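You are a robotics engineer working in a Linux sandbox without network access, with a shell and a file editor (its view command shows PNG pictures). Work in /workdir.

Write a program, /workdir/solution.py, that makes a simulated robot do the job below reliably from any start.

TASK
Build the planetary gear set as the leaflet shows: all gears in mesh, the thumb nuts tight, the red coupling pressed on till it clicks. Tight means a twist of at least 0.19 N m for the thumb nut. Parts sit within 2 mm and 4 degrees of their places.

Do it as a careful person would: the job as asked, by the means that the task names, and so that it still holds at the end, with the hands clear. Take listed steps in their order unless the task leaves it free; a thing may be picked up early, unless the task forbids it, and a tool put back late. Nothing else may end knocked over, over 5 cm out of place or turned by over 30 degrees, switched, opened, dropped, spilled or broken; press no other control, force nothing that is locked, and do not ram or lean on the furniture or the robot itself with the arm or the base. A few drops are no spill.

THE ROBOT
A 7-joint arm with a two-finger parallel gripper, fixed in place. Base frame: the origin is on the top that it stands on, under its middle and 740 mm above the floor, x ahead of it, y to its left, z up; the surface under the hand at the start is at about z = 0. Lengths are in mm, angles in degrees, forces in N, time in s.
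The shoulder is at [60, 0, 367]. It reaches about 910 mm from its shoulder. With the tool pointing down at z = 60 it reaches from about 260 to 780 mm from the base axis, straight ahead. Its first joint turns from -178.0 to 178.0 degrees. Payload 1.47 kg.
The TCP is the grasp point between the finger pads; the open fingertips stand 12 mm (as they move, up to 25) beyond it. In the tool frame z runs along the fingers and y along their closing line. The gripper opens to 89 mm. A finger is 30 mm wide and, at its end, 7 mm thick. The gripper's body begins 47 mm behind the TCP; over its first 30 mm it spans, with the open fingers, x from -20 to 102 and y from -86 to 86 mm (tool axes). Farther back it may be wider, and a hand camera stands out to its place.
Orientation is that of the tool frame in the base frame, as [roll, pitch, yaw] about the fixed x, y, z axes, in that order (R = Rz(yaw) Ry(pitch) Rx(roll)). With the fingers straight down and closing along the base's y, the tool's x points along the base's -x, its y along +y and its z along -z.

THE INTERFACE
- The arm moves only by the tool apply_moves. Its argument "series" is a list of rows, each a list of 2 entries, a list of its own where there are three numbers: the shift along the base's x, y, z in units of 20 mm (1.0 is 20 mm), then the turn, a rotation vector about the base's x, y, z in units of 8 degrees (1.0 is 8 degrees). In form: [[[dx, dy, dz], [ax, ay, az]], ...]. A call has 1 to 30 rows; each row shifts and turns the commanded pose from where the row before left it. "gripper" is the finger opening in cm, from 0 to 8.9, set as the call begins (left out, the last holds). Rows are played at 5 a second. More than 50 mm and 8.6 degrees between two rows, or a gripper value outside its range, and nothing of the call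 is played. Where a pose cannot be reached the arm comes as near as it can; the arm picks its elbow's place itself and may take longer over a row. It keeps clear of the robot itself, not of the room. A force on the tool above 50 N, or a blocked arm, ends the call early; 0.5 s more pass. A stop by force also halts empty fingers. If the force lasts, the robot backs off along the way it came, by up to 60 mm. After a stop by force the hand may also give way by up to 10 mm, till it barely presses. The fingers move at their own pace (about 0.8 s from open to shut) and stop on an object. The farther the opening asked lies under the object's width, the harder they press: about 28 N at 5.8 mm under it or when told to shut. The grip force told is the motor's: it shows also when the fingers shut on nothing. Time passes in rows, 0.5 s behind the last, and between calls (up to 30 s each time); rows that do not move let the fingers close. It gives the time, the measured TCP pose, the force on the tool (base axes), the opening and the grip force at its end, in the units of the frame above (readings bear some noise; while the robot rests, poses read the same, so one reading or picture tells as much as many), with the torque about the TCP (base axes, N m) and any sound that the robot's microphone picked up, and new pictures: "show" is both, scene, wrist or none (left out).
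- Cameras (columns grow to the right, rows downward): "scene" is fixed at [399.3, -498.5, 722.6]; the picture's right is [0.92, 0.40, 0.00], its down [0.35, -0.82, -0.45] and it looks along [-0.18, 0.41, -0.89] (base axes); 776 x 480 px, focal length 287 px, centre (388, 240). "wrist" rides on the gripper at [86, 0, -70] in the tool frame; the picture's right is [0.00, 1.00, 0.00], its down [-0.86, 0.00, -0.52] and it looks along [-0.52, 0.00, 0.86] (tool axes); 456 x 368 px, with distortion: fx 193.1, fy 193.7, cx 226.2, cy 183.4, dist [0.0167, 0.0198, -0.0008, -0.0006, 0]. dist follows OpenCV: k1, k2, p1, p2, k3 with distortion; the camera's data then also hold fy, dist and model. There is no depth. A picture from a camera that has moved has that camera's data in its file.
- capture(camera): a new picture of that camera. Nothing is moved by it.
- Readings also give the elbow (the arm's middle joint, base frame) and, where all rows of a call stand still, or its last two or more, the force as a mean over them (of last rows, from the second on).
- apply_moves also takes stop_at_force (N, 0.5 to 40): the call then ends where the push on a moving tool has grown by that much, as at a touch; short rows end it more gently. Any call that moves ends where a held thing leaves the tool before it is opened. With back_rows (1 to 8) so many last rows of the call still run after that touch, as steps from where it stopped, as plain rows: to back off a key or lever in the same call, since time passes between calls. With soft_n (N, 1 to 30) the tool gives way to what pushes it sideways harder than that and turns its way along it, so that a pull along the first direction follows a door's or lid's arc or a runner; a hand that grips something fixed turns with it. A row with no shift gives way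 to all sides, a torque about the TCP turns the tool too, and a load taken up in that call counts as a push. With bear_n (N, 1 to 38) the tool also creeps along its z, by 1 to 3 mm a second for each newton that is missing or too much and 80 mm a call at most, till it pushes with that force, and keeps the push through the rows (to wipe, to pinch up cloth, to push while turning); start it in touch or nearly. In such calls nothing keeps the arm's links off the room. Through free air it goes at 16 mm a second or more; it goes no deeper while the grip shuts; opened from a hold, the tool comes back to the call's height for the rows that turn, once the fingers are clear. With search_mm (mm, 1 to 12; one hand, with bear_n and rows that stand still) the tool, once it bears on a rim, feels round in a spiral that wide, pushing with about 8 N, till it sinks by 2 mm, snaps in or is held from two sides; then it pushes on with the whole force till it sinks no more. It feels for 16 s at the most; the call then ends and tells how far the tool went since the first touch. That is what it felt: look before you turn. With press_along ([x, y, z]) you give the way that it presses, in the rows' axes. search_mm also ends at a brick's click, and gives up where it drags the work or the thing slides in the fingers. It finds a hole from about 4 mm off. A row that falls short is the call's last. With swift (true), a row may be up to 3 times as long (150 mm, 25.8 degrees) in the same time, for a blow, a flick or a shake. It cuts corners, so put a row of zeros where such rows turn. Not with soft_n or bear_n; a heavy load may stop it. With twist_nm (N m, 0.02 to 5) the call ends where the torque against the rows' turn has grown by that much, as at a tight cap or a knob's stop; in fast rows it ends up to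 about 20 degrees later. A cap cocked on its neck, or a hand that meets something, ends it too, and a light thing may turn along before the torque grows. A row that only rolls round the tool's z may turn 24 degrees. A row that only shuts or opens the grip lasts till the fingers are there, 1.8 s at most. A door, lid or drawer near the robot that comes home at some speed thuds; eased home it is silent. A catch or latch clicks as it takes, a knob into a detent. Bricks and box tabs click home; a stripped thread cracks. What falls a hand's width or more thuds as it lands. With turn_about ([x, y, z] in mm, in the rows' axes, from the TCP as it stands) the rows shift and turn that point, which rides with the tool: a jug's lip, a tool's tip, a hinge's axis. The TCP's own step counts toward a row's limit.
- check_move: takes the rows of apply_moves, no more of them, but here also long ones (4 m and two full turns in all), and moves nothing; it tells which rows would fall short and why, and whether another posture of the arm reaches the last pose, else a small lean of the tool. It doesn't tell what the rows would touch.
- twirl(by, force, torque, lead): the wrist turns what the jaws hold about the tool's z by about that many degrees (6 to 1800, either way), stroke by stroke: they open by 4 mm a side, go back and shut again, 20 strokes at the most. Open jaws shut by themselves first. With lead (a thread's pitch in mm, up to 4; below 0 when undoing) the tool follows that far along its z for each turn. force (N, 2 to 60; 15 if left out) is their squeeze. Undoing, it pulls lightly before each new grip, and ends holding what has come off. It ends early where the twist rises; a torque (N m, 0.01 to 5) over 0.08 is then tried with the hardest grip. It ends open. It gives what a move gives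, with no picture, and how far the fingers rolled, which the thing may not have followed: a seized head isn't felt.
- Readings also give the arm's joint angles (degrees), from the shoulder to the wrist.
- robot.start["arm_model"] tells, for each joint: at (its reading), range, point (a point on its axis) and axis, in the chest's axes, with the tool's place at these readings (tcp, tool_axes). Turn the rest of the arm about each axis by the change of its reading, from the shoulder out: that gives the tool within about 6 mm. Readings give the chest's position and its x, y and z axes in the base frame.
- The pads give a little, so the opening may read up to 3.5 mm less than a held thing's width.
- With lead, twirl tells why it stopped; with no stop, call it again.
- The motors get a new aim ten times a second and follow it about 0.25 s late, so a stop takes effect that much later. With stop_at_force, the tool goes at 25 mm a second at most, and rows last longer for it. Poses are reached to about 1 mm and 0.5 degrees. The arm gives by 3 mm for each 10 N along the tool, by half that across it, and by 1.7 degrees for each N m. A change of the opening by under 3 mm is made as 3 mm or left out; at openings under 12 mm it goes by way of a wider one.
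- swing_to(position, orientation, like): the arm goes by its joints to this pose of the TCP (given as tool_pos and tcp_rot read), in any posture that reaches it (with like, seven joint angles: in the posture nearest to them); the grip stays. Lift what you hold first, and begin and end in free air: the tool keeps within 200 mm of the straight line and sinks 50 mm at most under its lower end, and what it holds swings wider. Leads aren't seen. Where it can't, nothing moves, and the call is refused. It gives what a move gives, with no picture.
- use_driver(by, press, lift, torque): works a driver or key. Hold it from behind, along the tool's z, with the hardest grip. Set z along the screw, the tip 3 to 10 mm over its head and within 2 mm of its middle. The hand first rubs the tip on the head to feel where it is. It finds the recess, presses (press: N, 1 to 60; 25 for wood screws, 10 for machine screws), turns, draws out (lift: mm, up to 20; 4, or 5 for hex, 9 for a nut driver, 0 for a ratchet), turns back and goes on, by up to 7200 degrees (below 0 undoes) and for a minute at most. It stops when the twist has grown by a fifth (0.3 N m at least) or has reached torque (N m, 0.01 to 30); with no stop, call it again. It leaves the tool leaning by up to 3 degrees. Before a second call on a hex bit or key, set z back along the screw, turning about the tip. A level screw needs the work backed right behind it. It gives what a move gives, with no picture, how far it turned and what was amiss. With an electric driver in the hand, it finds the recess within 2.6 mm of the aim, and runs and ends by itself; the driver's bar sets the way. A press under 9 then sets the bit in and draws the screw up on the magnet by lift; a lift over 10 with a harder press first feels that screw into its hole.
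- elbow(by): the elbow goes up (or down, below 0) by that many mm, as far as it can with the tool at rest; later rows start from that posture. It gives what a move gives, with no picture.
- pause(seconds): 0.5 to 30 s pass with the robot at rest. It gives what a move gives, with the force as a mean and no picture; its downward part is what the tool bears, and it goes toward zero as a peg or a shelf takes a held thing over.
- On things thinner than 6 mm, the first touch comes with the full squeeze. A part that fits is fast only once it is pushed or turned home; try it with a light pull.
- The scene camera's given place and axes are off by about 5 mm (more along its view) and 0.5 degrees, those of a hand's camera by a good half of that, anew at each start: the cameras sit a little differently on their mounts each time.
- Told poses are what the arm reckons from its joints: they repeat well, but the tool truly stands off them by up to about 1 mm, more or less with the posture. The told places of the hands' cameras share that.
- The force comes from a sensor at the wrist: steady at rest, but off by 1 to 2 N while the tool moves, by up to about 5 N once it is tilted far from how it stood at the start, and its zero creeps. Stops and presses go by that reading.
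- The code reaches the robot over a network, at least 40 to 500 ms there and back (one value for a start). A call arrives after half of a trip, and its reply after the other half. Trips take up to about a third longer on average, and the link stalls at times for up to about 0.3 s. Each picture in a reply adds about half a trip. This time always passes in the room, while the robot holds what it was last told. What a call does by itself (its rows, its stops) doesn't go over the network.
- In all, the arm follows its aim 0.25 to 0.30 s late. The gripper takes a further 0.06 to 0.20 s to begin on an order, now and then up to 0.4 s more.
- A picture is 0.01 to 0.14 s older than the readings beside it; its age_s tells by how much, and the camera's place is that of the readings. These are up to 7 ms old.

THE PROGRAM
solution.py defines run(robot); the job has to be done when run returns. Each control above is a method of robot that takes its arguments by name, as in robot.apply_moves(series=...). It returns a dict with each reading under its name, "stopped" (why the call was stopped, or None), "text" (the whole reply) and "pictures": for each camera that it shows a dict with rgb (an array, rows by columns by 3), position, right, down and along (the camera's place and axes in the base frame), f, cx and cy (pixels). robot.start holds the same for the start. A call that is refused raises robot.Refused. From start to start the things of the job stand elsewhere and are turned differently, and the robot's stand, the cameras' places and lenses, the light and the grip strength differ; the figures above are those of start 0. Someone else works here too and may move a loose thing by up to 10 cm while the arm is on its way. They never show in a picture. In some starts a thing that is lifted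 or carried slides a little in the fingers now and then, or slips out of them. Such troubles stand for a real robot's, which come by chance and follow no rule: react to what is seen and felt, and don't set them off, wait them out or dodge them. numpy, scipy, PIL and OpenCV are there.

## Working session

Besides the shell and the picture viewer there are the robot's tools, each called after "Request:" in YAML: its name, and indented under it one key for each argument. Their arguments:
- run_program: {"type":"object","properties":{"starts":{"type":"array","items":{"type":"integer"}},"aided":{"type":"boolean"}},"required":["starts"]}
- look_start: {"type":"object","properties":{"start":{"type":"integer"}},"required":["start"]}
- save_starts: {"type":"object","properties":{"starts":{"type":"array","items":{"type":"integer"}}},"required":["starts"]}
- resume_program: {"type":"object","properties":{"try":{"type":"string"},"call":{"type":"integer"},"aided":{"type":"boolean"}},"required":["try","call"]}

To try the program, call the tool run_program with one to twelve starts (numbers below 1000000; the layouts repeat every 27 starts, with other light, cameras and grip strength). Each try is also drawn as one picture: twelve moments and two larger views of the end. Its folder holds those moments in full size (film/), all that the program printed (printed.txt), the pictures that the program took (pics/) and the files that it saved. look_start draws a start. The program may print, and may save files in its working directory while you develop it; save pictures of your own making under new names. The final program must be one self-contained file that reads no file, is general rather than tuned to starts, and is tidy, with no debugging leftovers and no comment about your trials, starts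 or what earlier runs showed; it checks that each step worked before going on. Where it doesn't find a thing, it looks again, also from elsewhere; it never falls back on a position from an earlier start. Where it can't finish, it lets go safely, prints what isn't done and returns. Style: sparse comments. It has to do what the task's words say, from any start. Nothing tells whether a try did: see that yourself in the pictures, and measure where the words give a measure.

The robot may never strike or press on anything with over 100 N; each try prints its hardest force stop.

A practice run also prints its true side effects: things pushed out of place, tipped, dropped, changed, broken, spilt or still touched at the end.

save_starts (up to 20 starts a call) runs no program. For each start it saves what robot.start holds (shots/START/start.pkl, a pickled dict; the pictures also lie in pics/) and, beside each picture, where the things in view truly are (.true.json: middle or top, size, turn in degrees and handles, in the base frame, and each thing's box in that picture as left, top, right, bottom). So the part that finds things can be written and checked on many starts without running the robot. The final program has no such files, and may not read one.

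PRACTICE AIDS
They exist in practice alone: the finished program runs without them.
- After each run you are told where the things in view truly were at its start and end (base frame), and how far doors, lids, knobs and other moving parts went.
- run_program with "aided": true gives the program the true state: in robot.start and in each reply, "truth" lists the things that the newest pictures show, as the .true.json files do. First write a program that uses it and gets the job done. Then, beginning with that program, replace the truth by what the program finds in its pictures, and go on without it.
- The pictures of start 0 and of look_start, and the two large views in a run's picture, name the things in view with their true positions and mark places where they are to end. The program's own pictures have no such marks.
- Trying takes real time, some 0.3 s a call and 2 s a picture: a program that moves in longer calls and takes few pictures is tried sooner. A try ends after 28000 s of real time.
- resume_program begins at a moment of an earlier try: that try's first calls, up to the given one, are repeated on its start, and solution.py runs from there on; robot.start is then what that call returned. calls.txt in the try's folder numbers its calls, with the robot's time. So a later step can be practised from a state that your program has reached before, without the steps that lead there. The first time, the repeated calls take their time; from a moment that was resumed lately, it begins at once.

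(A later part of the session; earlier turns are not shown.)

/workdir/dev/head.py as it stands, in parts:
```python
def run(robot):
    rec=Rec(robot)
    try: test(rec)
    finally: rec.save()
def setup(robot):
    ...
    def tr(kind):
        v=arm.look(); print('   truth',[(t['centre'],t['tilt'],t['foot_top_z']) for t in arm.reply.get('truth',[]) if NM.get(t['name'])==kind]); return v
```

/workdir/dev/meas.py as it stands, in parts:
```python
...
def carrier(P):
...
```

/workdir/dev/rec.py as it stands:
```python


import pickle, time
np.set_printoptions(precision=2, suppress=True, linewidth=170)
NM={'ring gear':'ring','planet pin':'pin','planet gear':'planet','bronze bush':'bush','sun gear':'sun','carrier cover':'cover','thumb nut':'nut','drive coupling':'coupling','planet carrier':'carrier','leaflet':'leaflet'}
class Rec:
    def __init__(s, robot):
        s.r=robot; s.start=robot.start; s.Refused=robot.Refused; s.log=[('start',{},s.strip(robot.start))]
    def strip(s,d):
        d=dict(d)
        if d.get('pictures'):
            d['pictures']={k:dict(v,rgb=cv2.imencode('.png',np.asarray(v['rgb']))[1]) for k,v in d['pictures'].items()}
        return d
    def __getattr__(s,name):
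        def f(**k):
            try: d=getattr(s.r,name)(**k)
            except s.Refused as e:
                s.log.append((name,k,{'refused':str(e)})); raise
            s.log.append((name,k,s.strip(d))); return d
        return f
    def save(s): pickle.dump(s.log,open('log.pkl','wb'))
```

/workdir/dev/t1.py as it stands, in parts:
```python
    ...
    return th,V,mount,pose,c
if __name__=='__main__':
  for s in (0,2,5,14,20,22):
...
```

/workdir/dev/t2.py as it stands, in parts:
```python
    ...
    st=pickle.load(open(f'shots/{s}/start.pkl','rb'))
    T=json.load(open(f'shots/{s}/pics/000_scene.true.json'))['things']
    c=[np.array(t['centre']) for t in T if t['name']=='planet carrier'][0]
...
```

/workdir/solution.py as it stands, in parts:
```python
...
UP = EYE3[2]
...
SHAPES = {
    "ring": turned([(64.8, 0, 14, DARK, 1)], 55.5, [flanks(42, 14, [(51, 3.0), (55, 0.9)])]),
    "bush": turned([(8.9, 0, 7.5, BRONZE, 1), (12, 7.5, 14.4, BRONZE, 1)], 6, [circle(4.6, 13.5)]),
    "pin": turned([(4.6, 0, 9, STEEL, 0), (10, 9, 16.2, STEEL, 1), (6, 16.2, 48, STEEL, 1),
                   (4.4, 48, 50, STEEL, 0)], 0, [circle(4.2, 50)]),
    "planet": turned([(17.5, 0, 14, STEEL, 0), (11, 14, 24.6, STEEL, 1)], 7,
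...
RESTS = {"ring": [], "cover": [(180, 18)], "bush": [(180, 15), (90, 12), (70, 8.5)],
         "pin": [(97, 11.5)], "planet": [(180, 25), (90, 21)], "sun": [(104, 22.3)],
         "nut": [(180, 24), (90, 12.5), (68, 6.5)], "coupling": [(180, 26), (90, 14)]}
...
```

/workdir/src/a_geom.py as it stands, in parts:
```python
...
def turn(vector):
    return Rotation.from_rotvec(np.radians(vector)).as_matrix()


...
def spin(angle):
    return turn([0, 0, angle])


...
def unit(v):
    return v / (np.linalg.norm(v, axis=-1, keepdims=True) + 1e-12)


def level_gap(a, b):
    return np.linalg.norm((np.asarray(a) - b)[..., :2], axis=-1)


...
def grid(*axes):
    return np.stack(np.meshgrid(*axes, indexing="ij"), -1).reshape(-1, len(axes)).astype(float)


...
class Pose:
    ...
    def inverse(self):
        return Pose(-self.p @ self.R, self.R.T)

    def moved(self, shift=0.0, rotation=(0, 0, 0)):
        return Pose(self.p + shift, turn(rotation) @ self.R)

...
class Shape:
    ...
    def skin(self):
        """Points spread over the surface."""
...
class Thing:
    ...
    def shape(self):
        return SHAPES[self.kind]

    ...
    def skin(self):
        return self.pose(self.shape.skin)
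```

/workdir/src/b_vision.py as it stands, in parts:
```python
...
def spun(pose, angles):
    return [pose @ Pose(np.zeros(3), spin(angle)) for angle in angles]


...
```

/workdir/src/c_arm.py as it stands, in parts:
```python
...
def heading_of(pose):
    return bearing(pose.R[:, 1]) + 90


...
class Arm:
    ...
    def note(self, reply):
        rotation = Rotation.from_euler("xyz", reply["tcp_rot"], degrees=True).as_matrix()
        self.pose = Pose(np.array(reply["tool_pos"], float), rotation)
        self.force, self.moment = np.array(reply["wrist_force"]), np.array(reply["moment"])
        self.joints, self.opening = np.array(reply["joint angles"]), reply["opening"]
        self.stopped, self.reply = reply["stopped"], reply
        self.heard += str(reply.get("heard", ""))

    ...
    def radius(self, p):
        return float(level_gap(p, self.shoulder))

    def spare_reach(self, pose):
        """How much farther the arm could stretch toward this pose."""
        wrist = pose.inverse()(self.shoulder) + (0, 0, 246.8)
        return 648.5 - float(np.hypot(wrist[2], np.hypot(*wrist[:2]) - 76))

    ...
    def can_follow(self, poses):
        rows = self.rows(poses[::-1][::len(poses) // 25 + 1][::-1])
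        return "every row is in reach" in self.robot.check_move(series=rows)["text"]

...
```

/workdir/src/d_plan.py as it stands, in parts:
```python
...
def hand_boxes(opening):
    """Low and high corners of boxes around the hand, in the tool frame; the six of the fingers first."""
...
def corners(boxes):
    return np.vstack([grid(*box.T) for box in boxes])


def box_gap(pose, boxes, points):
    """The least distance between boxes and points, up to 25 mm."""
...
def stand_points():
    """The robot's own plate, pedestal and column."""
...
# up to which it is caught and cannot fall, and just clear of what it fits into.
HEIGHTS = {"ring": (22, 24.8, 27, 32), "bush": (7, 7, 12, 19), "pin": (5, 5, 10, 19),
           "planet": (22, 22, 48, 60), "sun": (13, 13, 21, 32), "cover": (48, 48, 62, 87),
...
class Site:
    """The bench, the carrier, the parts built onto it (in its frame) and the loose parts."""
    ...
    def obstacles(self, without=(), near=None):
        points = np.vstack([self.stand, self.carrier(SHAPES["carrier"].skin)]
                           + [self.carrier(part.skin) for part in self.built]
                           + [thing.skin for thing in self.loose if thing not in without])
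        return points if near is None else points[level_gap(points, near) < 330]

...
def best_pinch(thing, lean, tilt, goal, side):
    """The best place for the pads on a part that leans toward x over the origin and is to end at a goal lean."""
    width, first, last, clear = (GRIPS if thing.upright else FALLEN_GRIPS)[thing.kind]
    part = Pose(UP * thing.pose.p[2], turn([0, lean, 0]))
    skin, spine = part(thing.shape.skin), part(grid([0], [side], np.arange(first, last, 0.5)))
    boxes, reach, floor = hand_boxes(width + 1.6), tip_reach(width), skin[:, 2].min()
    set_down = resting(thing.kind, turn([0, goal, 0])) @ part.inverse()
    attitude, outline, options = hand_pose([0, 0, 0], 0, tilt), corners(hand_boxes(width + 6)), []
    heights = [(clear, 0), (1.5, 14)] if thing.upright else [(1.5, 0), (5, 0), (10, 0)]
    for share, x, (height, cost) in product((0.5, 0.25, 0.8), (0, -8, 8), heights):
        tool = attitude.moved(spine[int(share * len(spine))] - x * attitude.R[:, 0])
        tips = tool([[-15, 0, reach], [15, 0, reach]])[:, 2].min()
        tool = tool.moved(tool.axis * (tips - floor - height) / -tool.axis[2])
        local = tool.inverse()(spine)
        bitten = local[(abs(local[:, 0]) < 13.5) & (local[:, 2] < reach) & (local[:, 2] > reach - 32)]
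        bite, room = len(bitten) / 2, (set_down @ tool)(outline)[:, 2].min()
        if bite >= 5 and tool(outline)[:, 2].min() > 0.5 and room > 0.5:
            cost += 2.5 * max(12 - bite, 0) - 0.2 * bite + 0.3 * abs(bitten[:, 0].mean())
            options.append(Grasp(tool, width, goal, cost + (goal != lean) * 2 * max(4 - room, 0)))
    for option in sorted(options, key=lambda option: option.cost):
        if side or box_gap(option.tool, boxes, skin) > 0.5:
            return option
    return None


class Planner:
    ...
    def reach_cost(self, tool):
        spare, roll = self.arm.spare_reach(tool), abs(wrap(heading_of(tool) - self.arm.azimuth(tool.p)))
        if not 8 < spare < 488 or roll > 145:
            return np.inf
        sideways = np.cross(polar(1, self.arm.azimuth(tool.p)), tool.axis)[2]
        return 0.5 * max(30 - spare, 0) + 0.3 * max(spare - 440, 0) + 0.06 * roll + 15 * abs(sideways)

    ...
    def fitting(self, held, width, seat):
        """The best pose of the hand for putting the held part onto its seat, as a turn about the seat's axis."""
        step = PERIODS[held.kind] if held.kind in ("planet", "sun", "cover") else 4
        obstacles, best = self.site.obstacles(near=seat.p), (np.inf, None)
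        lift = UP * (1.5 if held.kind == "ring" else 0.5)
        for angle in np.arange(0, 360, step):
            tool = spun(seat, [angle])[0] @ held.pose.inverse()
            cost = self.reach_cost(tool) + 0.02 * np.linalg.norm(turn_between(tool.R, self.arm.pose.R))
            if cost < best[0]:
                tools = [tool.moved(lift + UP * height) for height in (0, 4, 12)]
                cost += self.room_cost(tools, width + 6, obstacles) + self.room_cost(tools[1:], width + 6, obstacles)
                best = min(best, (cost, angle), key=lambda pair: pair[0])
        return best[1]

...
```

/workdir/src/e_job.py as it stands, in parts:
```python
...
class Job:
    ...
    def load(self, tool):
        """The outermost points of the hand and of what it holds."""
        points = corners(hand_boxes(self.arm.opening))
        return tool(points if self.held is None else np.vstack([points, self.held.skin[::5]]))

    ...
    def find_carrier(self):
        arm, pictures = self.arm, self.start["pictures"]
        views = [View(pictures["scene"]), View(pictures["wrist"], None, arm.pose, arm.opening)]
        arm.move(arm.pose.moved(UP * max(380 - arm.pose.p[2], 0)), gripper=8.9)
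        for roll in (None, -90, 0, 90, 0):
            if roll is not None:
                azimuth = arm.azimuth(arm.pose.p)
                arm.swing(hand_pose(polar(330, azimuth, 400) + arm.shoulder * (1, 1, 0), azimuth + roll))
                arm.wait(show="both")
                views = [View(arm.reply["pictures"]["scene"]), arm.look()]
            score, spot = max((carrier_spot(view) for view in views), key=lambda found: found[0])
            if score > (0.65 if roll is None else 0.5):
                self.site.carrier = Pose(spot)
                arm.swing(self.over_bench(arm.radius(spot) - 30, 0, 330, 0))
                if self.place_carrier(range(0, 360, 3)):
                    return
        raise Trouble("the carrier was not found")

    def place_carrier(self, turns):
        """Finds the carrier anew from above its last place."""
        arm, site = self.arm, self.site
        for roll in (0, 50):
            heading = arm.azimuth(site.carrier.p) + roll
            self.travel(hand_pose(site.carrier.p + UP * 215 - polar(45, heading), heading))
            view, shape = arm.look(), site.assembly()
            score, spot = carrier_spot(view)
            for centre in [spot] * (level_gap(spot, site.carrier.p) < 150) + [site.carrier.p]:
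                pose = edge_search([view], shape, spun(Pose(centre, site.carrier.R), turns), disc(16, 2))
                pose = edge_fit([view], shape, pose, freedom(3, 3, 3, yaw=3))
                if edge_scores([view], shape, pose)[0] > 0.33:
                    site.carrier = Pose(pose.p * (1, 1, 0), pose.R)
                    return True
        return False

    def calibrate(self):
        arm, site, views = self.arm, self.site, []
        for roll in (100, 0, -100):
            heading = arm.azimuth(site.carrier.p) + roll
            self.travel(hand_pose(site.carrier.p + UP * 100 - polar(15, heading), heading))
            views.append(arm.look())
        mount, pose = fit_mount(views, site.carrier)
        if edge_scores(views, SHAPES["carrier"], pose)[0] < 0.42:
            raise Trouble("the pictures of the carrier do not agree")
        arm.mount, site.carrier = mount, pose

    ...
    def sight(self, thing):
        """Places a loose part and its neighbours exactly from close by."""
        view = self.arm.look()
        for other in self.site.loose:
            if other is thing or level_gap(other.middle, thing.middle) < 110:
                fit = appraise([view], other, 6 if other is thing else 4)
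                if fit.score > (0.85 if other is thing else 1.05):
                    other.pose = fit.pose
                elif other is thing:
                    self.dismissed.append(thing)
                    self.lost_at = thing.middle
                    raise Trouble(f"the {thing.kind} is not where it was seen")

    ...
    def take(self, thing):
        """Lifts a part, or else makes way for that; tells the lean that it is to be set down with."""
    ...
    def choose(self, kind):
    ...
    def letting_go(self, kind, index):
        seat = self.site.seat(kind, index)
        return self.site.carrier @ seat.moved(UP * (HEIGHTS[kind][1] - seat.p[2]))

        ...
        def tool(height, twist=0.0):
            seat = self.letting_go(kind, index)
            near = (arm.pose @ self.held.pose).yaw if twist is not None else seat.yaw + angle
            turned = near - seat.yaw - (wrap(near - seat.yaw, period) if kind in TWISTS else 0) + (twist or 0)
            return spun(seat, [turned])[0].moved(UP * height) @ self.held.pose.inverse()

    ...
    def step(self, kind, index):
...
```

```bash
cd /workdir; cat > dev/mock.py <<'E'
"""kinematic mock with truth instead of vision: finds runtime errors and planning failures"""
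import sys,json,pickle,time
exec(''.join(open(f'src/{n}.py').read() for n in 'a_geom b_vision c_arm d_plan e_job'.split()))
exec(open('dev/rec.py').read())
def world(s):
    th=json.load(open(f'shots/{s}/pics/000_scene.true.json'))['things']
    out=[];leaf=None
    for t in th:
        k=NM.get(t['name']); c=np.array(t['centre'])
        if k=='leaflet': leaf=t
        elif k=='carrier': car=Pose(c*(1,1,0),spin(t['yaw']))
        elif k:
            if t['tilt']>30:
                lean,foot=RESTS[k][-1]; p=Pose(UP*foot,spin(t['yaw']+(0))@turn([0,lean,0]))
                p=p.moved((c-p([0,0,SHAPES[k].height/2]))*(1,1,0))
            else: p=Pose(np.array([*c[:2],max(t['foot_top_z'][0],0)]),spin(t['yaw']))
            out.append(Thing(k,p,1.3))
    return car,out,leaf
class Mock:
    class Refused(Exception): pass
    def __init__(s,n):
        s.start=pickle.load(open(f'shots/{n}/start.pkl','rb')); s.car,s.things,s.leaf=world(n)
        s.kin=Arm(s); s.pose=s.kin.pose; s.op=88.8; s.held=None; s.clock=0; s.calls=0; s.pics=0; s.notes=[]; s.mom=0; s.snap=''
        s.stand=stand_points(); s.q=s.kin.joints
    def reply(s,stopped=None):
        s.calls+=1; s.clock+=0.8
        return dict(tool_pos=s.pose.p.tolist(),tcp_rot=Rotation.from_matrix(s.pose.R).as_euler('xyz',degrees=True).tolist(),wrist_force=[0,0,0],moment=[0,0,s.mom],opening=s.op,stopped=stopped,text='',heard=s.snap,**{'joint angles':[0]*7},pictures=s.start['pictures'])
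    def support(s,t):
        loc=s.car.inverse()@t.pose
        if np.hypot(*loc.p[:2])<60: return t.pose.p[2]-HEIGHTS[t.kind][1]
        return t.skin[:,2].min()
    def apply_moves(s,series,gripper=None,stop_at_force=None,show=None,**k):
        assert 1<=len(series)<=30
        if show: s.pics+=1
        if gripper is not None:
            assert 0<=gripper<=8.9
            g=gripper*10
            if s.held and g>s.op:
                t=s.held[0]; s.held=None; loc=s.car.inverse()@t.pose
                if np.hypot(*loc.p[:2])<60: t.pose=t.pose.moved(UP*(HEIGHTS[t.kind][0]-t.pose.p[2]))
                else: t.pose=t.pose.moved(-UP*t.skin[:,2].min())
            if not s.held:
                if g<s.op:
                    for t in s.things:
                        l=s.pose.inverse()(t.skin); l=l[(abs(l[:,0])<15)&(abs(l[:,1])<s.op/2)&(l[:,2]<25)&(l[:,2]>-10)]
                        if len(l) and np.ptp(l[:,1])>g:
                            g=np.ptp(l[:,1])-0.5; s.held=(t,s.pose.inverse()@t.pose)
                            if t.kind=='ring': g=15.2
                s.op=g
            if not s.held: s.mom=0
        for sh,ro in series:
            sh,ro=np.array(sh)*20.,np.array(ro)*8.
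            assert np.linalg.norm(sh)<=50 and np.linalg.norm(ro)<=8.6,(sh,ro)
        for sh,ro in series:
            sh,ro=np.array(sh)*20.,np.array(ro)*8.
            n=int(np.linalg.norm(sh)/(0.5 if stop_at_force else 12))+1
            s.clock+=max(0.2,np.linalg.norm(sh)/25 if stop_at_force else 0)
            for i in range(n):
                new=s.pose.moved(sh/n,ro/n)
                sp=s.kin.spare_reach(new)
                if sp<0 or sp>495: s.notes.append(f'reach {new.p.round()} {sp:.0f}'); return s.reply('short')
                if s.held and s.held[0].kind=='nut' and s.car.inverse()(s.held[0].pose.p)[2]<54 and level_gap(s.held[0].pose.p,s.car.p)<60:
                    s.mom+=0.03; s.pose=new; continue
                if s.held:
                    t=s.held[0]; old=t.pose; t.pose=new@s.held[1]
                    if s.support(t)<-0.3 and sh[2]<0:
                        t.pose=old
                        if not stop_at_force: s.notes.append(f'rammed {t.kind}')
                        return s.reply('force')
                if new(corners(hand_boxes(s.op)))[:,2].min()<-0.3:
                    if not stop_at_force: s.notes.append('rammed bench')
                    return s.reply('force')
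                if s.op<6 and level_gap(new.p,s.car.p)<5:
                    if new.p[2]<25+102 and stop_at_force: return s.reply('force')
                    if new.p[2]<25+96: s.snap='snap'
                s.pose=new
                if (not stop_at_force or i==n-1) and np.linalg.norm(sh)+np.linalg.norm(ro)>0:
                    B=hand_boxes(s.op)
                    for name,pts in [('stand',s.stand),('carrier',s.car(SHAPES['carrier'].skin))]+[(t.kind,t.skin) for t in s.things if not(s.held and t is s.held[0]) and level_gap(t.middle,new.p)<260]:
                        if box_gap(new,B,pts)<=0: s.notes.append(f'hand hits {name} at {new.p.round()} held {s.held and s.held[0].kind}')
                        if s.held and level_gap(s.held[0].middle,s.car.p)>45 and s.held[0].kind!='ring':
                            sk=s.held[0].shape.skin
                            if box_gap(s.held[0].pose,[(sk.min(0)*.8,sk.max(0)*(.8,.8,1))],pts)<=0: s.notes.append(f'{s.held[0].kind} hits {name} at {new.p.round()}')
        return s.reply()
    def check_move(s,series):
        assert len(series)<=30
        p=s.pose; ok=True
        for sh,ro in series:
            p=p.moved(np.array(sh)*20.,np.array(ro)*8.); ok&=0<s.kin.spare_reach(p)<495
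        return dict(text='every row is in reach' if ok else 'no')
    def swing_to(s,position,orientation,like):
        s.pose=Pose(np.array(position),Rotation.from_euler('xyz',orientation,degrees=True).as_matrix()); s.clock+=3; return s.reply()
    def twirl(s,**k): s.clock+=180; s.op=33; return s.reply('torque')
def patch(m):
    g=globals()
    def fsurvey(site,views,wanted,dismissed):
        pts=grid(MAP_TICKS,MAP_TICKS,[0]); mar=330-abs(np.cross(unit(m.car.p),pts)[:,2])
        if m.leaf:
            l=Pose(np.array(m.leaf['centre'])*(1,1,0),spin(m.leaf['yaw'])).inverse()(pts)
            mar=np.minimum(mar,np.hypot(np.maximum(abs(l[:,0])-210,0),np.maximum(abs(l[:,1])-96,0))-1)
        site.margins=mar.reshape(site.margins.shape).astype(np.float32)
        site.loose=[Thing(t.kind,t.pose,1.3) for t in m.things if level_gap(t.middle,m.car.p)>60]
    Site.survey=fsurvey
    g['carrier_spot']=lambda v:(0.8,m.car.p.copy())
    def pc(job,turns): job.site.carrier=m.car; return True
    Job.place_carrier=pc
    g['fit_mount']=lambda v,p:(np.zeros(6),m.car)
    g['edge_scores']=lambda *a:np.array([0.6])
    Job.track=lambda j,v:True
    def match(j,v,part):
        p=j.site.carrier(part.pose.p); return Thing(part.kind,part.pose,0.6*any(t.kind==part.kind and np.linalg.norm(t.pose.p-p)<2 for t in m.things))
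    Job.match=match
    def wh(j,v): j.held=Thing(j.held.kind,m.held[1],0.6)
    Job.watch_hold=wh
    def ap(v,t,r):
        o=min((o for o in m.things if o.kind==t.kind),key=lambda o:level_gap(o.middle,t.middle)); return Thing(t.kind,o.pose,1.3)
    g['appraise']=ap
    if not hasattr(Job,'_grasp'):
        Job._grasp,Job._sd=Job.grasp,Job.set_down
    def gr(j,t,gs,dragging=False):
        r=Job._grasp(j,t,gs,dragging); tilt=180-r.tool.lean
        if r.cost>20 or tilt>1: m.notes.append(f'{t.kind} r{j.arm.radius(t.middle):.0f} cost {r.cost:.0f} tilt {tilt:.0f} lean {t.pose.lean:.0f}>{r.lean:.0f}'+' drag'*dragging)
        return r
    Job.grasp=gr
    def sd(j,lean): k=j.held.kind; Job._sd(j,lean); m.notes.append(f'setdown {k}')
    Job.set_down=sd
if __name__=='__main__':
  for n in map(int,sys.argv[1:]):
    t0=time.time(); m=Mock(n); patch(m)
    print('==',n,len(m.things)); run(m)
    seen=[]; [seen.append(x) for x in m.notes if x.split(' at ')[0] not in [y.split(' at ')[0] for y in seen[-3:]]]
    print(f'   cpu {time.time()-t0:.0f} clock {m.clock:.0f} calls {m.calls} pics {m.pics}:','; '.join(seen)[:900],flush=True)
E
timeout 550 python3 dev/mock.py 18 2>&1 | tail -30
```

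```text
== 18 14
Stopped: the ring could not be fitted. Not done: ring, bush, pin, pin, pin, planet, planet, planet, sun, cover, nut, nut, nut, coupling
   cpu 20 clock 551 calls 391 pics 98: setdown ring
```

```bash
cd /workdir; cat > /tmp/d.py <<'E'
import sys; sys.argv=['x']
exec(open('dev/mock.py').read().split("if __name__")[0])
m=Mock(18); patch(m); j=Job(m); j.find_carrier(); j.calibrate()
j.take(j.choose('ring')); print(j.held.pose.p,j.width)
seat=j.letting_go('ring',0); ob=j.site.obstacles(near=seat.p)
for a in range(0,360,8):
    tool=spun(seat,[a])[0]@j.held.pose.inverse()
    print(a,round(j.planner.reach_cost(tool),1),[round(box_gap(tool.moved(UP*(1.5+h)),hand_boxes(j.width+6),ob),1) for h in (0,4,12)],end=' | ')
print(j.planner.fitting(j.held,j.width,seat))
E
python3 /tmp/d.py
```

```text
[ 0.   56.8  25.17] 15.2
0 6.8 [0.0, 1.3, 1.3] | 8 6.4 [1.0, 2.1, 5.5] | 16 6.0 [1.0, 5.0, 10.4] | 24 5.5 [1.0, 5.0, 13.0] | 32 5.1 [1.0, 5.0, 13.0] | 40 4.7 [1.0, 5.0, 11.4] | 48 4.3 [1.0, 3.1, 6.5] | 56 3.8 [0.0, 1.5, 1.8] | 64 3.4 [0.0, 0.0, 0.0] | 72 3.0 [0.0, 0.0, 0.0] | 80 2.5 [0.0, 0.0, 0.0] | 88 2.1 [0.0, 0.0, 0.0] | 96 1.6 [0.0, 0.0, 0.0] | 104 1.2 [0.0, 0.0, 0.0] | 112 0.7 [0.0, 0.0, 0.0] | 120 0.2 [0.0, 0.9, 0.9] | 128 0.3 [1.0, 2.3, 5.5] | 136 0.7 [1.0, 5.0, 10.4] | 144 1.2 [1.0, 5.0, 13.0] | 152 1.8 [1.0, 5.0, 13.0] | 160 2.3 [1.0, 5.0, 11.4] | 168 2.8 [1.0, 2.9, 6.4] | 176 3.3 [0.0, 1.5, 1.9] | 184 3.9 [0.0, 0.0, 0.0] | 192 4.4 [0.0, 0.0, 0.0] | 200 4.9 [0.0, 0.0, 0.0] | 208 5.5 [0.0, 0.0, 0.0] | 216 6.0 [0.0, 0.0, 0.0] | 224 6.6 [0.0, 0.0, 0.0] | 232 7.1 [0.0, 0.0, 0.0] | 240 7.7 [0.0, 0.9, 0.9] | 248 8.2 [1.0, 2.2, 5.4] | 256 inf [1.0, 5.0, 10.4] | 264 inf [1.0, 5.0, 13.0] | 272 inf [1.0, 5.0, 13.0] | 280 inf [1.0, 5.0, 11.4] | 288 inf [1.0, 3.0, 6.4] | 296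 inf [0.0, 1.5, 1.7] | 304 inf [0.0, 0.0, 0.0] | 312 inf [0.0, 0.0, 0.0] | 320 inf [0.0, 0.0, 0.0] | 328 8.6 [0.0, 0.0, 0.0] | 336 8.1 [0.0, 0.0, 0.0] | 344 7.7 [0.0, 0.0, 0.0] | 352 7.3 [0.0, 0.0, 0.0] | None
```

```bash
cd /workdir; sed -i 's/lift = UP \* (1.5 if held.kind == "ring" else 0.5)/lift = UP * (4 if held.kind == "ring" else 0.5)/' src/d_plan.py; (timeout 550 python3 dev/mock.py 18 20 10 2>&1 | tail -30) & (timeout 550 python3 dev/mock.py 22 8 24 2>&1 | tail -30); wait
```

```text
== 22 14
Stopped: the bush could not be fitted. Not done: bush, pin, pin, pin, planet, planet, planet, sun, cover, nut, nut, nut, coupling
   cpu 22 clock 504 calls 354 pics 87: bush r768 cost 32 tilt 20 lean 0>0; setdown bush
== 8 14
Stopped: the bush could not be fitted. Not done: bush, pin, pin, pin, planet, planet, planet, sun, cover, nut, nut, nut, coupling
   cpu 25 clock 519 calls 363 pics 88: ring r775 cost 11 tilt 25 lean 0>0 drag; setdown bush
== 24 14
Stopped: the bush could not be fitted. Not done: bush, pin, pin, pin, planet, planet, planet, sun, cover, nut, nut, nut, coupling
   cpu 23 clock 503 calls 354 pics 87: setdown bush
== 18 14
Stopped: the bush could not be fitted. Not done: bush, pin, pin, pin, planet, planet, planet, sun, cover, nut, nut, nut, coupling
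   cpu 24 clock 503 calls 354 pics 87: setdown bush
== 20 14
Stopped: the bush could not be fitted. Not done: bush, pin, pin, pin, planet, planet, planet, sun, cover, nut, nut, nut, coupling
   cpu 25 clock 502 calls 354 pics 87: setdown bush
== 10 14
Stopped: the bush could not be fitted. Not done: bush, pin, pin, pin, planet, planet, planet, sun, cover, nut, nut, nut, coupling
   cpu 26 clock 506 calls 354 pics 87: bush r106 cost 39 tilt 35 lean 0>0; setdown bush
```

```bash
cd /workdir; cat > /tmp/d.py <<'E'
import sys; sys.argv=['x']
exec(open('dev/mock.py').read().split("if __name__")[0])
m=Mock(18); patch(m); j=Job(m); j.find_carrier(); j.calibrate(); j.step('ring',0)
j.take(j.choose('bush')); print(j.held.pose.p,j.width)
seat=j.letting_go('bush',0); ob=j.site.obstacles(near=seat.p)
for a in range(0,120,8):
    tool=spun(seat,[a])[0]@j.held.pose.inverse()
    print(a,round(heading_of(tool)-m.car.yaw)%120,round(j.planner.reach_cost(tool),1),[round(box_gap(tool.moved(UP*(.5+h)),hand_boxes(j.width+6),ob),1) for h in (0,4,12)],end=' | ')
print(j.planner.fitting(j.held,j.width,seat))
E
python3 /tmp/d.py; grep -n "bush" dev/phys.py | head -20; sed -n 1,80p dev/phys.py
```

```text
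[ 0.    0.   33.42] 23.478493471115826
0 42 2.7 [0.0, 0.0, 0.0] | 8 50 2.2 [0.0, 0.0, 0.0] | 16 58 1.8 [0.0, 0.0, 0.3] | 24 66 1.3 [0.0, 0.0, 0.2] | 32 74 0.8 [0.0, 0.0, 0.0] | 40 82 0.3 [0.0, 0.0, 0.0] | 48 90 0.2 [0.0, 0.0, 0.0] | 56 98 0.6 [0.0, 0.0, 0.0] | 64 106 1.1 [0.0, 0.0, 0.0] | 72 114 1.6 [0.0, 0.0, 0.2] | 80 2 2.1 [0.0, 0.0, 0.4] | 88 10 2.6 [0.0, 0.0, 0.0] | 96 18 3.0 [0.0, 0.0, 0.0] | 104 26 3.5 [0.0, 0.0, 0.0] | 112 34 4.0 [0.0, 0.0, 0.0] | None
70:    last[0]='bush'
71:    held=pick('bush',0,9,24)
72:    put('bush',held,C([0,0,6.5]),near([a+s for a in pins for s in (90,-90)],az),60); free(24)

def run(robot):
    rec=Rec(robot)
    try: test(rec)
    finally: rec.save()

def test(robot):
    arm=Arm(robot)
    T=[(NM[t['name']],np.array([*t['centre'][:2],0.]),t['yaw']) for t in robot.start['truth']]
    def say(w): print(len(robot.log)-1,w,arm.pose.p,'F',arm.force,'M',arm.moment,'op',arm.opening,arm.reply['grip_force'],'|',arm.stopped,'|',[l for l in arm.reply['text'].split('\n') if ':' not in l or 'sound' in l][:3])
    _,c,cy=[t for t in T if t[0]=='carrier'][0]
    az=arm.azimuth(c)
    arm.move(Pose(np.array([*arm.pose.p[:2],max(330,arm.pose.p[2])]),arm.pose.R))
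    arm.swing(hand_pose(polar(430,az,300)+(60,0,0),az,10))
    def go(pose,safe=140):
        up=Pose(np.array([*arm.pose.p[:2],max(safe,arm.pose.p[2])]),arm.pose.R)
        over=Pose(np.array([*pose.p[:2],max(safe,pose.p[2])]),pose.R)
        if not arm.follow(line(arm.pose,up)+arm.arc(up,over)+line(over,pose)): say('go')
    V=[]
    for y in (-100,0,100):
        go(hand_pose(c+UP*100-polar(15,az+y),az+y),100); V.append(arm.look())
    arm.mount,C=fit_mount(V,Pose(c,spin(cy)))
    print('mount',arm.mount,C.p,C.yaw)
    def near(angles,ref): return min(angles,key=lambda a:abs(wrap(a-ref)))
    def pick(kind,k,tip,width,off=0):
        _,p,yaw=[t for t in T if t[0]==kind][k]; a=arm.azimuth(p)
        pose=Pose(p,spin(yaw)); 
        at=p+polar(off,a+90)
        go(hand_pose(at+UP*(SHAPES[kind].height+45),a)); 
        v=arm.look()
        if kind in PERIODS: pose=edge_search([v],SHAPES[kind],[Pose(p,spin(y)) for y in np.arange(0,PERIODS[kind],1.5)],disc(1,.5))
        pose=edge_fit([v],SHAPES[kind],pose,freedom(2,2,yaw=2*(kind in PERIODS)))
        print(kind,'fit',pose.p-p,'yaw',round(wrap(pose.yaw-yaw,PERIODS.get(kind,360)),1),edge_scores([v],SHAPES[kind],pose))
        arm.grip(width+14)
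        g=hand_pose(pose.p+polar(off,a+90)+UP*(tip+tip_reach(width)),a)
        arm.move(g.moved(UP*10),stop_at_force=10); arm.settle(g); say('down')
        arm.grip(max(width-9,0)); arm.wait(2); say('shut')
        held=arm.pose.inverse()@pose
        arm.move(arm.pose.moved(UP*100)); say('up')
        return held
    def check(kind,held):
        v=arm.look(); pose=edge_fit([v],SHAPES[kind],arm.pose@held,freedom(1,1,.3,1,1,2*(kind in PERIODS),arm.pose.R),pivot=10)
        new=arm.pose.inverse()@pose
        print('  inhand',new.p-held.p,turn_between(held.R,new.R),edge_scores([v],SHAPES[kind],pose))
        return new
    def put(kind,held,spot,heading,clear,press=10,yaws=None):
        held=check(kind,held)
        tool=hand_pose([0,0,0],heading)
        if yaws is not None: tool=tool.moved(0,[0,0,wrap(yaws-(tool@held).yaw,PERIODS[kind])])
        tool=tool.moved(spot-(tool@held).p)
        go(tool.moved(UP*clear),160); arm.settle(tool.moved(UP*clear)); check(kind,held); say('over')
        arm.move(tool.moved(-UP*3),step=3,stop_at_force=6); say('touch'); print('   foot',(arm.pose@held).p-spot)
        return held,tool
    def free(width):
        arm.grip(width+6); say('open'); arm.move(arm.pose.moved(UP*90)); say('left')
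        v=arm.look()
        print('   truth',[(NM[t['name']],t['centre'],t['tilt'],t['foot_top_z']) for t in robot.log[-1][2].get('truth',[]) if level_gap(np.array(t['centre']),C.p)<70 and NM.get(t['name'])==last[0]])
    last=['ring']
    pins=[bearing(C(s)-C.p) for s in PIN_SPOTS]
    held=pick('ring',0,6,10,60)
    put('ring',held,C([0,0,SEAT_Z]),near([a-90 for a in pins],az),45); free(14)
    def refit():
        nonlocal C
        go(hand_pose(C.p+UP*110,az),110); v=arm.look()
        new=edge_fit([v],SHAPES['carrier'],C,freedom(2,2,yaw=2)); print('carrier moved',new.p-C.p,new.yaw-C.yaw)
        return v
    v=refit()
    ring=edge_search([v],SHAPES['ring'],[Pose(C([0,0,SEAT_Z]),spin(y)) for y in np.arange(0,8.5,.5)],disc(1,.5))
    ring=edge_fit([v],SHAPES['ring'],ring,freedom(1,1,yaw=1)); print('ring',ring.p-C.p,ring.yaw,edge_scores([v],SHAPES['ring'],ring))
    last[0]='bush'
    held=pick('bush',0,9,24)
    put('bush',held,C([0,0,6.5]),near([a+s for a in pins for s in (90,-90)],az),60); free(24)
    last[0]='pin'
    for k in range(3):
        held=pick('pin',k,28,12)
        put('pin',held,C(PIN_SPOTS[k]+UP*5),near([pins[k]+90,pins[k]-90],az),62); free(12)
    last[0]='planet'; P=[]
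    for k in range(3):
        held=pick('planet',k,15.5,22)
        # ring yaw marks a gap
```

```bash
cd /workdir; cut -c1-260 runs/010_start18/printed.txt | sed -n 1,75p
```

```text
mount [ 1.23 -1.15 -5.72 -0.4   0.11  0.01] [ 502.97 -111.37    0.  ] -101.25537875901
ring fit [-0.17  0.3   0.  ] yaw 0.2 [0.72]
15 down [ 353.  -158.3   31.4] F [-0.2 -0.1  0. ] M [ 0.01 -0.02  0.  ] op 23.5 0.0 | None | []
17 shut [ 352.7 -158.    31.4] F [ 0.2 -0.7  1.5] M [-0.09 -0.05  0.09] op 15.7 28.2 | None | []
18 up [ 351.8 -158.1  129.7] F [ 0.1  0.2 -0.5] M [-0.02  0.03  0.01] op 0.0 23.1 | stopped in row 3: the held thing left the tool; the commanded pose is now the measured one | []
  inhand [0.13 0.09 0.02] [-0.08 -0.26  0.49] [0.04]
  inhand [-0.33 -0.66  0.01] [0.03 0.66 0.29] [0.14]
24 over [484.9 -53.1  97.2] F [-0.2 -0.3 -0.1] M [ 0.04 -0.03  0.  ] op 0.0 23.1 | None | []
25 touch [485.  -55.4  51.5] F [-0.2 -0.1  0.1] M [ 0.01 -0.02  0.01] op 0.0 22.6 | None | []
   foot [ 0.55 -1.28 -1.52]
26 open [484.8 -55.4  51.5] F [-0.2  0.   0.1] M [ 0.   -0.03  0.01] op 19.9 0.1 | None | []
27 left [484.3 -54.8 141.4] F [ 0.1 -0.1 -0.3] M [ 0.    0.01 -0.01] op 19.9 0.1 | None | []
   truth []
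carrier moved [ 0.35 -0.17  0.  ] -0.02773695604622617
ring [ 2.09 -0.02 21.5 ] 3.2783398312077026 [0.31]
bush fit [-0.31  0.7   0.  ] yaw 0.0 [0.63]
37 down [ 413.5 -313.4   33.5] F [-0.1  0.1 -0.2] M [-0.02 -0.02  0.  ] op 38.1 0.1 | None | []
39 shut [ 413.6 -313.4   33.7] F [-0.1  0.   0.4] M [-0.01 -0.01  0.  ] op 23.2 21.2 | None | []
40 up [ 413.1 -312.9  133.6] F [ 0.  -0.3 -0.4] M [0.04 0.   0.  ] op 23.2 20.9 | None | []
  inhand [ 0.05 -0.15  0.03] [-0.05 -0.55 -0.  ] [0.55]
  inhand [0.14 0.34 0.03] [ 0.04 -0.54  0.  ] [0.65]
43 over [ 503.  -111.4  100.3] F [ 0.1 -0.5 -0.1] M [0.08 0.   0.  ] op 23.2 20.8 | None | []
44 touch [ 503.  -111.6   46.7] F [-0.5  0.2  0.5] M [-0.03 -0.04  0.  ] op 23.2 21.9 | stopped in row 21: the force on the tool changed by as much as was asked; the commanded pose now lies on the row's line, as far along as the tool got | []
   foot [ 0.27 -0.05  6.47]
45 open [ 502.6 -112.    46.6] F [-1.2 -1.1  0. ] M [ 0.   -0.04 -0.01] op 29.1 0.0 | None | []
46 left [ 502.6 -111.8  136.5] F [-0.1 -0.2  0. ] M [ 0.02 -0.02  0.  ] op 29.7 0.0 | None | []
   truth [('bush', [503.0, -112.0, 14.0], 0, [7.0, 22.0])]
pin fit [0.02 1.05 0.  ] yaw 0.0 [0.41]
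54 down [525.7  12.8  52.4] F [-0.2  0.2  0.1] M [-0.03 -0.03  0.  ] op 25.5 0.1 | None | []
56 shut [525.7  12.7  52.4] F [-0.2 -0.2  0.1] M [ 0.01 -0.01  0.01] op 12.0 24.3 | None | []
57 up [525.5  12.6 152.6] F [-0.2 -0.4 -1. ] M [ 0.06 -0.03  0.01] op 12.0 24.7 | None | []
  inhand [-0.78 -0.21 -0.02] [-0.06 -0.51 -0.  ] [0.5]
  inhand [-0.59  0.78 -0.04] [ 0.3  -0.16  0.  ] [0.46]
63 over [ 535.4 -118.1  120.4] F [-0.1 -0.2 -1. ] M [ 0.02 -0.01  0.  ] op 12.0 24.7 | None | []
64 touch [ 536.2 -118.6   57.3] F [ 0.  -0.7  0.8] M [-0.11 -0.06  0.  ] op 12.0 24.2 | stopped in row 23: the force on the tool changed by as much as was asked; the commanded pose now lies on the row's line, as far along as the tool got | []
   foot [ 0.63 -0.01 -0.09]
65 open [ 535.9 -117.8   57.3] F [ 0.2 -0.2  0. ] M [0.03 0.02 0.  ] op 17.9 0.0 | None | []
66 left [ 535.  -117.8  147.8] F [-0.3 -0.1 -0.1] M [ 0.02 -0.04 -0.01] op 17.9 0.0 | None | []
   truth [('pin', [536.0, -118.0, 30.0], 0, [5.0, 55.0])]
pin fit [-0.    0.32  0.  ] yaw 0.0 [0.43]
74 down [435.1  18.4  52.5] F [ 0.2  0.1 -0.2] M [-0.03  0.03  0.  ] op 26.0 0.1 | None | []
76 shut [435.1  18.5  52.6] F [0.1 0.3 0.1] M [-0.06  0.    0.  ] op 12.0 24.6 | None | []
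77 up [434.   18.6 152.7] F [ 0.5  0.4 -0.6] M [-0.07  0.07  0.  ] op 12.0 25.0 | None | []
  inhand [-0.42 -0.42 -0.01] [-0.5  -0.31  0.  ] [0.5]
  inhand [ 0.07  0.14 -0.02] [ 0.09 -0.06  0.  ] [0.53]
83 over [492.5 -79.6 119.9] F [-0.1  0.  -0.7] M [ 0.   -0.01  0.01] op 12.0 24.6 | None | []
84 touch [492.4 -79.9  57.5] F [-0.5 -0.1  0.4] M [-0.02  0.02  0.  ] op 12.0 24.7 | stopped in row 22: the force on the tool changed by as much as was asked; the commanded pose now lies on the row's line, as far along as the tool got | []
   foot [-0.3   0.16 -0.09]
85 open [492.4 -79.9  57.4] F [-0.1 -0.1  0. ] M [ 0.03 -0.02  0.  ] op 17.6 0.0 | None | []
86 left [491.8 -79.  147.2] F [0.1 0.1 0.1] M [-0.01  0.01  0.01] op 17.6 0.1 | None | []
   truth [('pin', [536.0, -118.0, 30.0], 0, [5.0, 55.0]), ('pin', [493.0, -80.0, 30.0], 0, [5.0, 55.0])]
pin fit [-0.69  0.66  0.  ] yaw 0.0 [0.44]
92 down [ 639.  -132.5   52.9] F [-0.3 -0.1 -0.3] M [ 0.   -0.05  0.  ] op 25.5 0.0 | None | []
94 shut [ 638.9 -132.4   52.5] F [-0.6 -0.2 -0.4] M [ 0.01 -0.08  0.  ] op 12.0 24.7 | None | []
95 up [ 638.8 -132.2  152.7] F [ 0.  -0.1 -0.2] M [ 0.01 -0.01  0.  ] op 12.0 24.6 | None | []
  inhand [-0.32 -0.12 -0.03] [-0.28 -0.12 -0.  ] [0.5]
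  inhand [-0.27  0.17 -0.03] [0.12 0.   0.  ] [0.43]
101 over [ 480.8 -137.4  119.5] F [ 0.1  0.3 -0.5] M [-0.04  0.01  0.01] op 12.0 24.9 | None | []
102 touch [ 480.7 -137.2   65. ] F [-0.3  0.4 -0.5] M [0.   0.   0.01] op 12.0 24.7 | stopped in row 21: the force on the tool changed by as much as was asked; the commanded pose now lies on the row's line, as far along as the tool got | []
   foot [ 0.27 -0.09  7.53]
103 open [ 480.7 -137.2   65. ] F [ 0.   0.1 -0.1] M [-0.01 -0.02  0.01] op 17.6 0.1 | None | []
104 left [ 480.7 -137.1  154.5] F [-0.3 -0.1 -0.3] M [ 0.01 -0.04  0.01] op 17.6 0.2 | None | []
   truth [('pin', [536.0, -118.0, 30.0], 0, [5.0, 55.0]), ('pin', [493.0, -80.0, 30.0], 0, [5.0, 55.0]), ('pin', [481.0, -137.0, 30.0], 0, [5.0, 55.0])]
planet fit [-0.06  0.67  0.  ] yaw 0.0 [0.51]
112 down [ 628.2 -306.2   40.7] F [ 0.  -0.3 -0.4] M [0.05 0.   0.  ] op 35.6 0.1 | None | []
114 shut [ 628.1 -306.    41.4] F [ 0.  -0.8  0. ] M [0.05 0.01 0.01] op 21.6 23.6 | None | []
115 up [ 628.1 -305.7  141. ] F [ 0.  -0.3 -1.7] M [0.03 0.01 0.  ] op 21.6 23.6 | None | []
  inhand [-0.1  -0.65  0.01] [-0.25  0.21  0.31] [0.42]
  inhand [-0.17  0.77 -0.03] [ 0.3   0.06 -0.25] [0.57]
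121 over [ 536.  -117.6  110.4] F [ 0.   0.  -1.4] M [-0.01 -0.02  0.  ] op 21.6 23.4 | None | []
122 touch [ 536.9 -118.1   63.2] F [-0.6  0.   0.2] M [-0.01  0.    0.01] op 21.6 23.8 | stopped in row 17: the force on the tool changed by as much as was asked; the commanded pose now lies on the row's line, as far along as the tool got | []
   foot [ 1.35 -0.4   0.29]
123 open [ 536.8 -118.    63.2] F [0. 0. 0.] M [ 0.   -0.01  0.01] op 28.3 0.0 | None | []
124 left [ 535.8 -117.9  153.4] F [-0.1  0.1 -0.5] M [-0.01 -0.01 -0.01] op 28.3 0.0 | None | []
   truth [('planet', [537.0, -118.0, 34.0], 0, [22.0, 46.0])]
```

```bash
cd /workdir; python3 - <<'E'
p='src/d_plan.py'; s=open(p).read()
s=s.replace('''    for share, x, (height, cost) in product((0.5, 0.25, 0.8), (0, -8, 8), heights):''','''    # Held near the pads' edge, the bush gets past the posts.
    aside = 10 * (thing.kind == "bush" and thing.upright)
    for share, x, (height, cost) in product((0.5, 0.25, 0.8), (0, -8, aside or 8), heights):''')
s=s.replace("0.3 * abs(bitten[:, 0].mean())","0.3 * abs(bitten[:, 0].mean() - aside)")
s=s.replace('"bush": (7, 7, 12, 19), "pin": (5, 5, 10, 19)','"bush": (7, 7, 13.3, 19), "pin": (5, 5, 13.2, 19)')
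open(p,'w').write(s)
E
python3 /tmp/d.py;  (timeout 550 python3 dev/mock.py 18 20 10 2>&1 | tail -30) & (timeout 550 python3 dev/mock.py 22 8 24 2>&1 | tail -30); wait
```

```text
[10.    0.   33.42] 23.478493471115797
0 42 2.8 [0.0, 0.0, 0.0] | 8 50 2.3 [0.0, 0.0, 0.0] | 16 58 1.8 [0.0, 0.0, 0.0] | 24 66 1.3 [0.0, 0.0, 0.1] | 32 74 0.8 [0.1, 0.1, 0.4] | 40 82 0.3 [2.2, 2.5, 2.5] | 48 90 0.2 [2.2, 5.4, 5.4] | 56 98 0.7 [2.2, 2.4, 2.4] | 64 106 1.1 [0.0, 0.0, 0.4] | 72 114 1.6 [0.0, 0.0, 0.0] | 80 2 2.1 [0.0, 0.0, 0.0] | 88 10 2.6 [0.0, 0.0, 0.0] | 96 18 3.1 [0.0, 0.0, 0.0] | 104 26 3.6 [0.0, 0.0, 0.0] | 112 34 4.1 [0.0, 0.0, 0.0] | 48
== 22 14
The gear set is built.
   cpu 16 clock 1039 calls 325 pics 71: bush r768 cost 35 tilt 20 lean 0>0; setdown bush; pin r330 cost 37 tilt 55 lean 97>0; pin hits planet at [ 223. -269.   32.]; setdown pin; sun r225 cost 0 tilt 15 lean 0>0; nut r219 cost 6 tilt 10 lean 0>0
== 8 14
The gear set is built.
   cpu 14 clock 1015 calls 308 pics 66: ring r775 cost 11 tilt 25 lean 0>0 drag; pin r209 cost 5 tilt 15 lean 0>0; planet r125 cost 26 tilt 35 lean 0>0; nut r233 cost 5 tilt 10 lean 0>0; nut r212 cost 7 tilt 15 lean 0>0
== 24 14
The gear set is built.
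   cpu 13 clock 1000 calls 299 pics 65: pin r228 cost 2 tilt 10 lean 0>0; planet r217 cost 16 tilt 15 lean 0>0; cover r831 cost 35 tilt 45 lean 0>0; coupling r733 cost 4 tilt 10 lean 0>0
== 18 14
The gear set is built.
   cpu 14 clock 993 calls 299 pics 65: sun r712 cost -2 tilt 5 lean 0>0; nut r749 cost 7 tilt 15 lean 0>0
== 20 14
The gear set is built.
   cpu 14 clock 996 calls 299 pics 65: pin r100 cost 32 tilt 40 lean 0>0; sun r191 cost 2 tilt 20 lean 0>0; cover r788 cost 24 tilt 30 lean 0>0
== 10 14
Stopped: the sun could not be fitted. Not done: sun, cover, nut, nut, nut, coupling
   cpu 26 clock 712 calls 479 pics 118: bush r106 cost 40 tilt 35 lean 0>0; setdown bush; pin r777 cost 9 tilt 25 lean 0>0; planet r767 cost 21 tilt 25 lean 0>0; sun r629 cost 83 tilt 0 lean 104>104; setdown sun; sun r650 cost 80 tilt 0 lean 104>104
```

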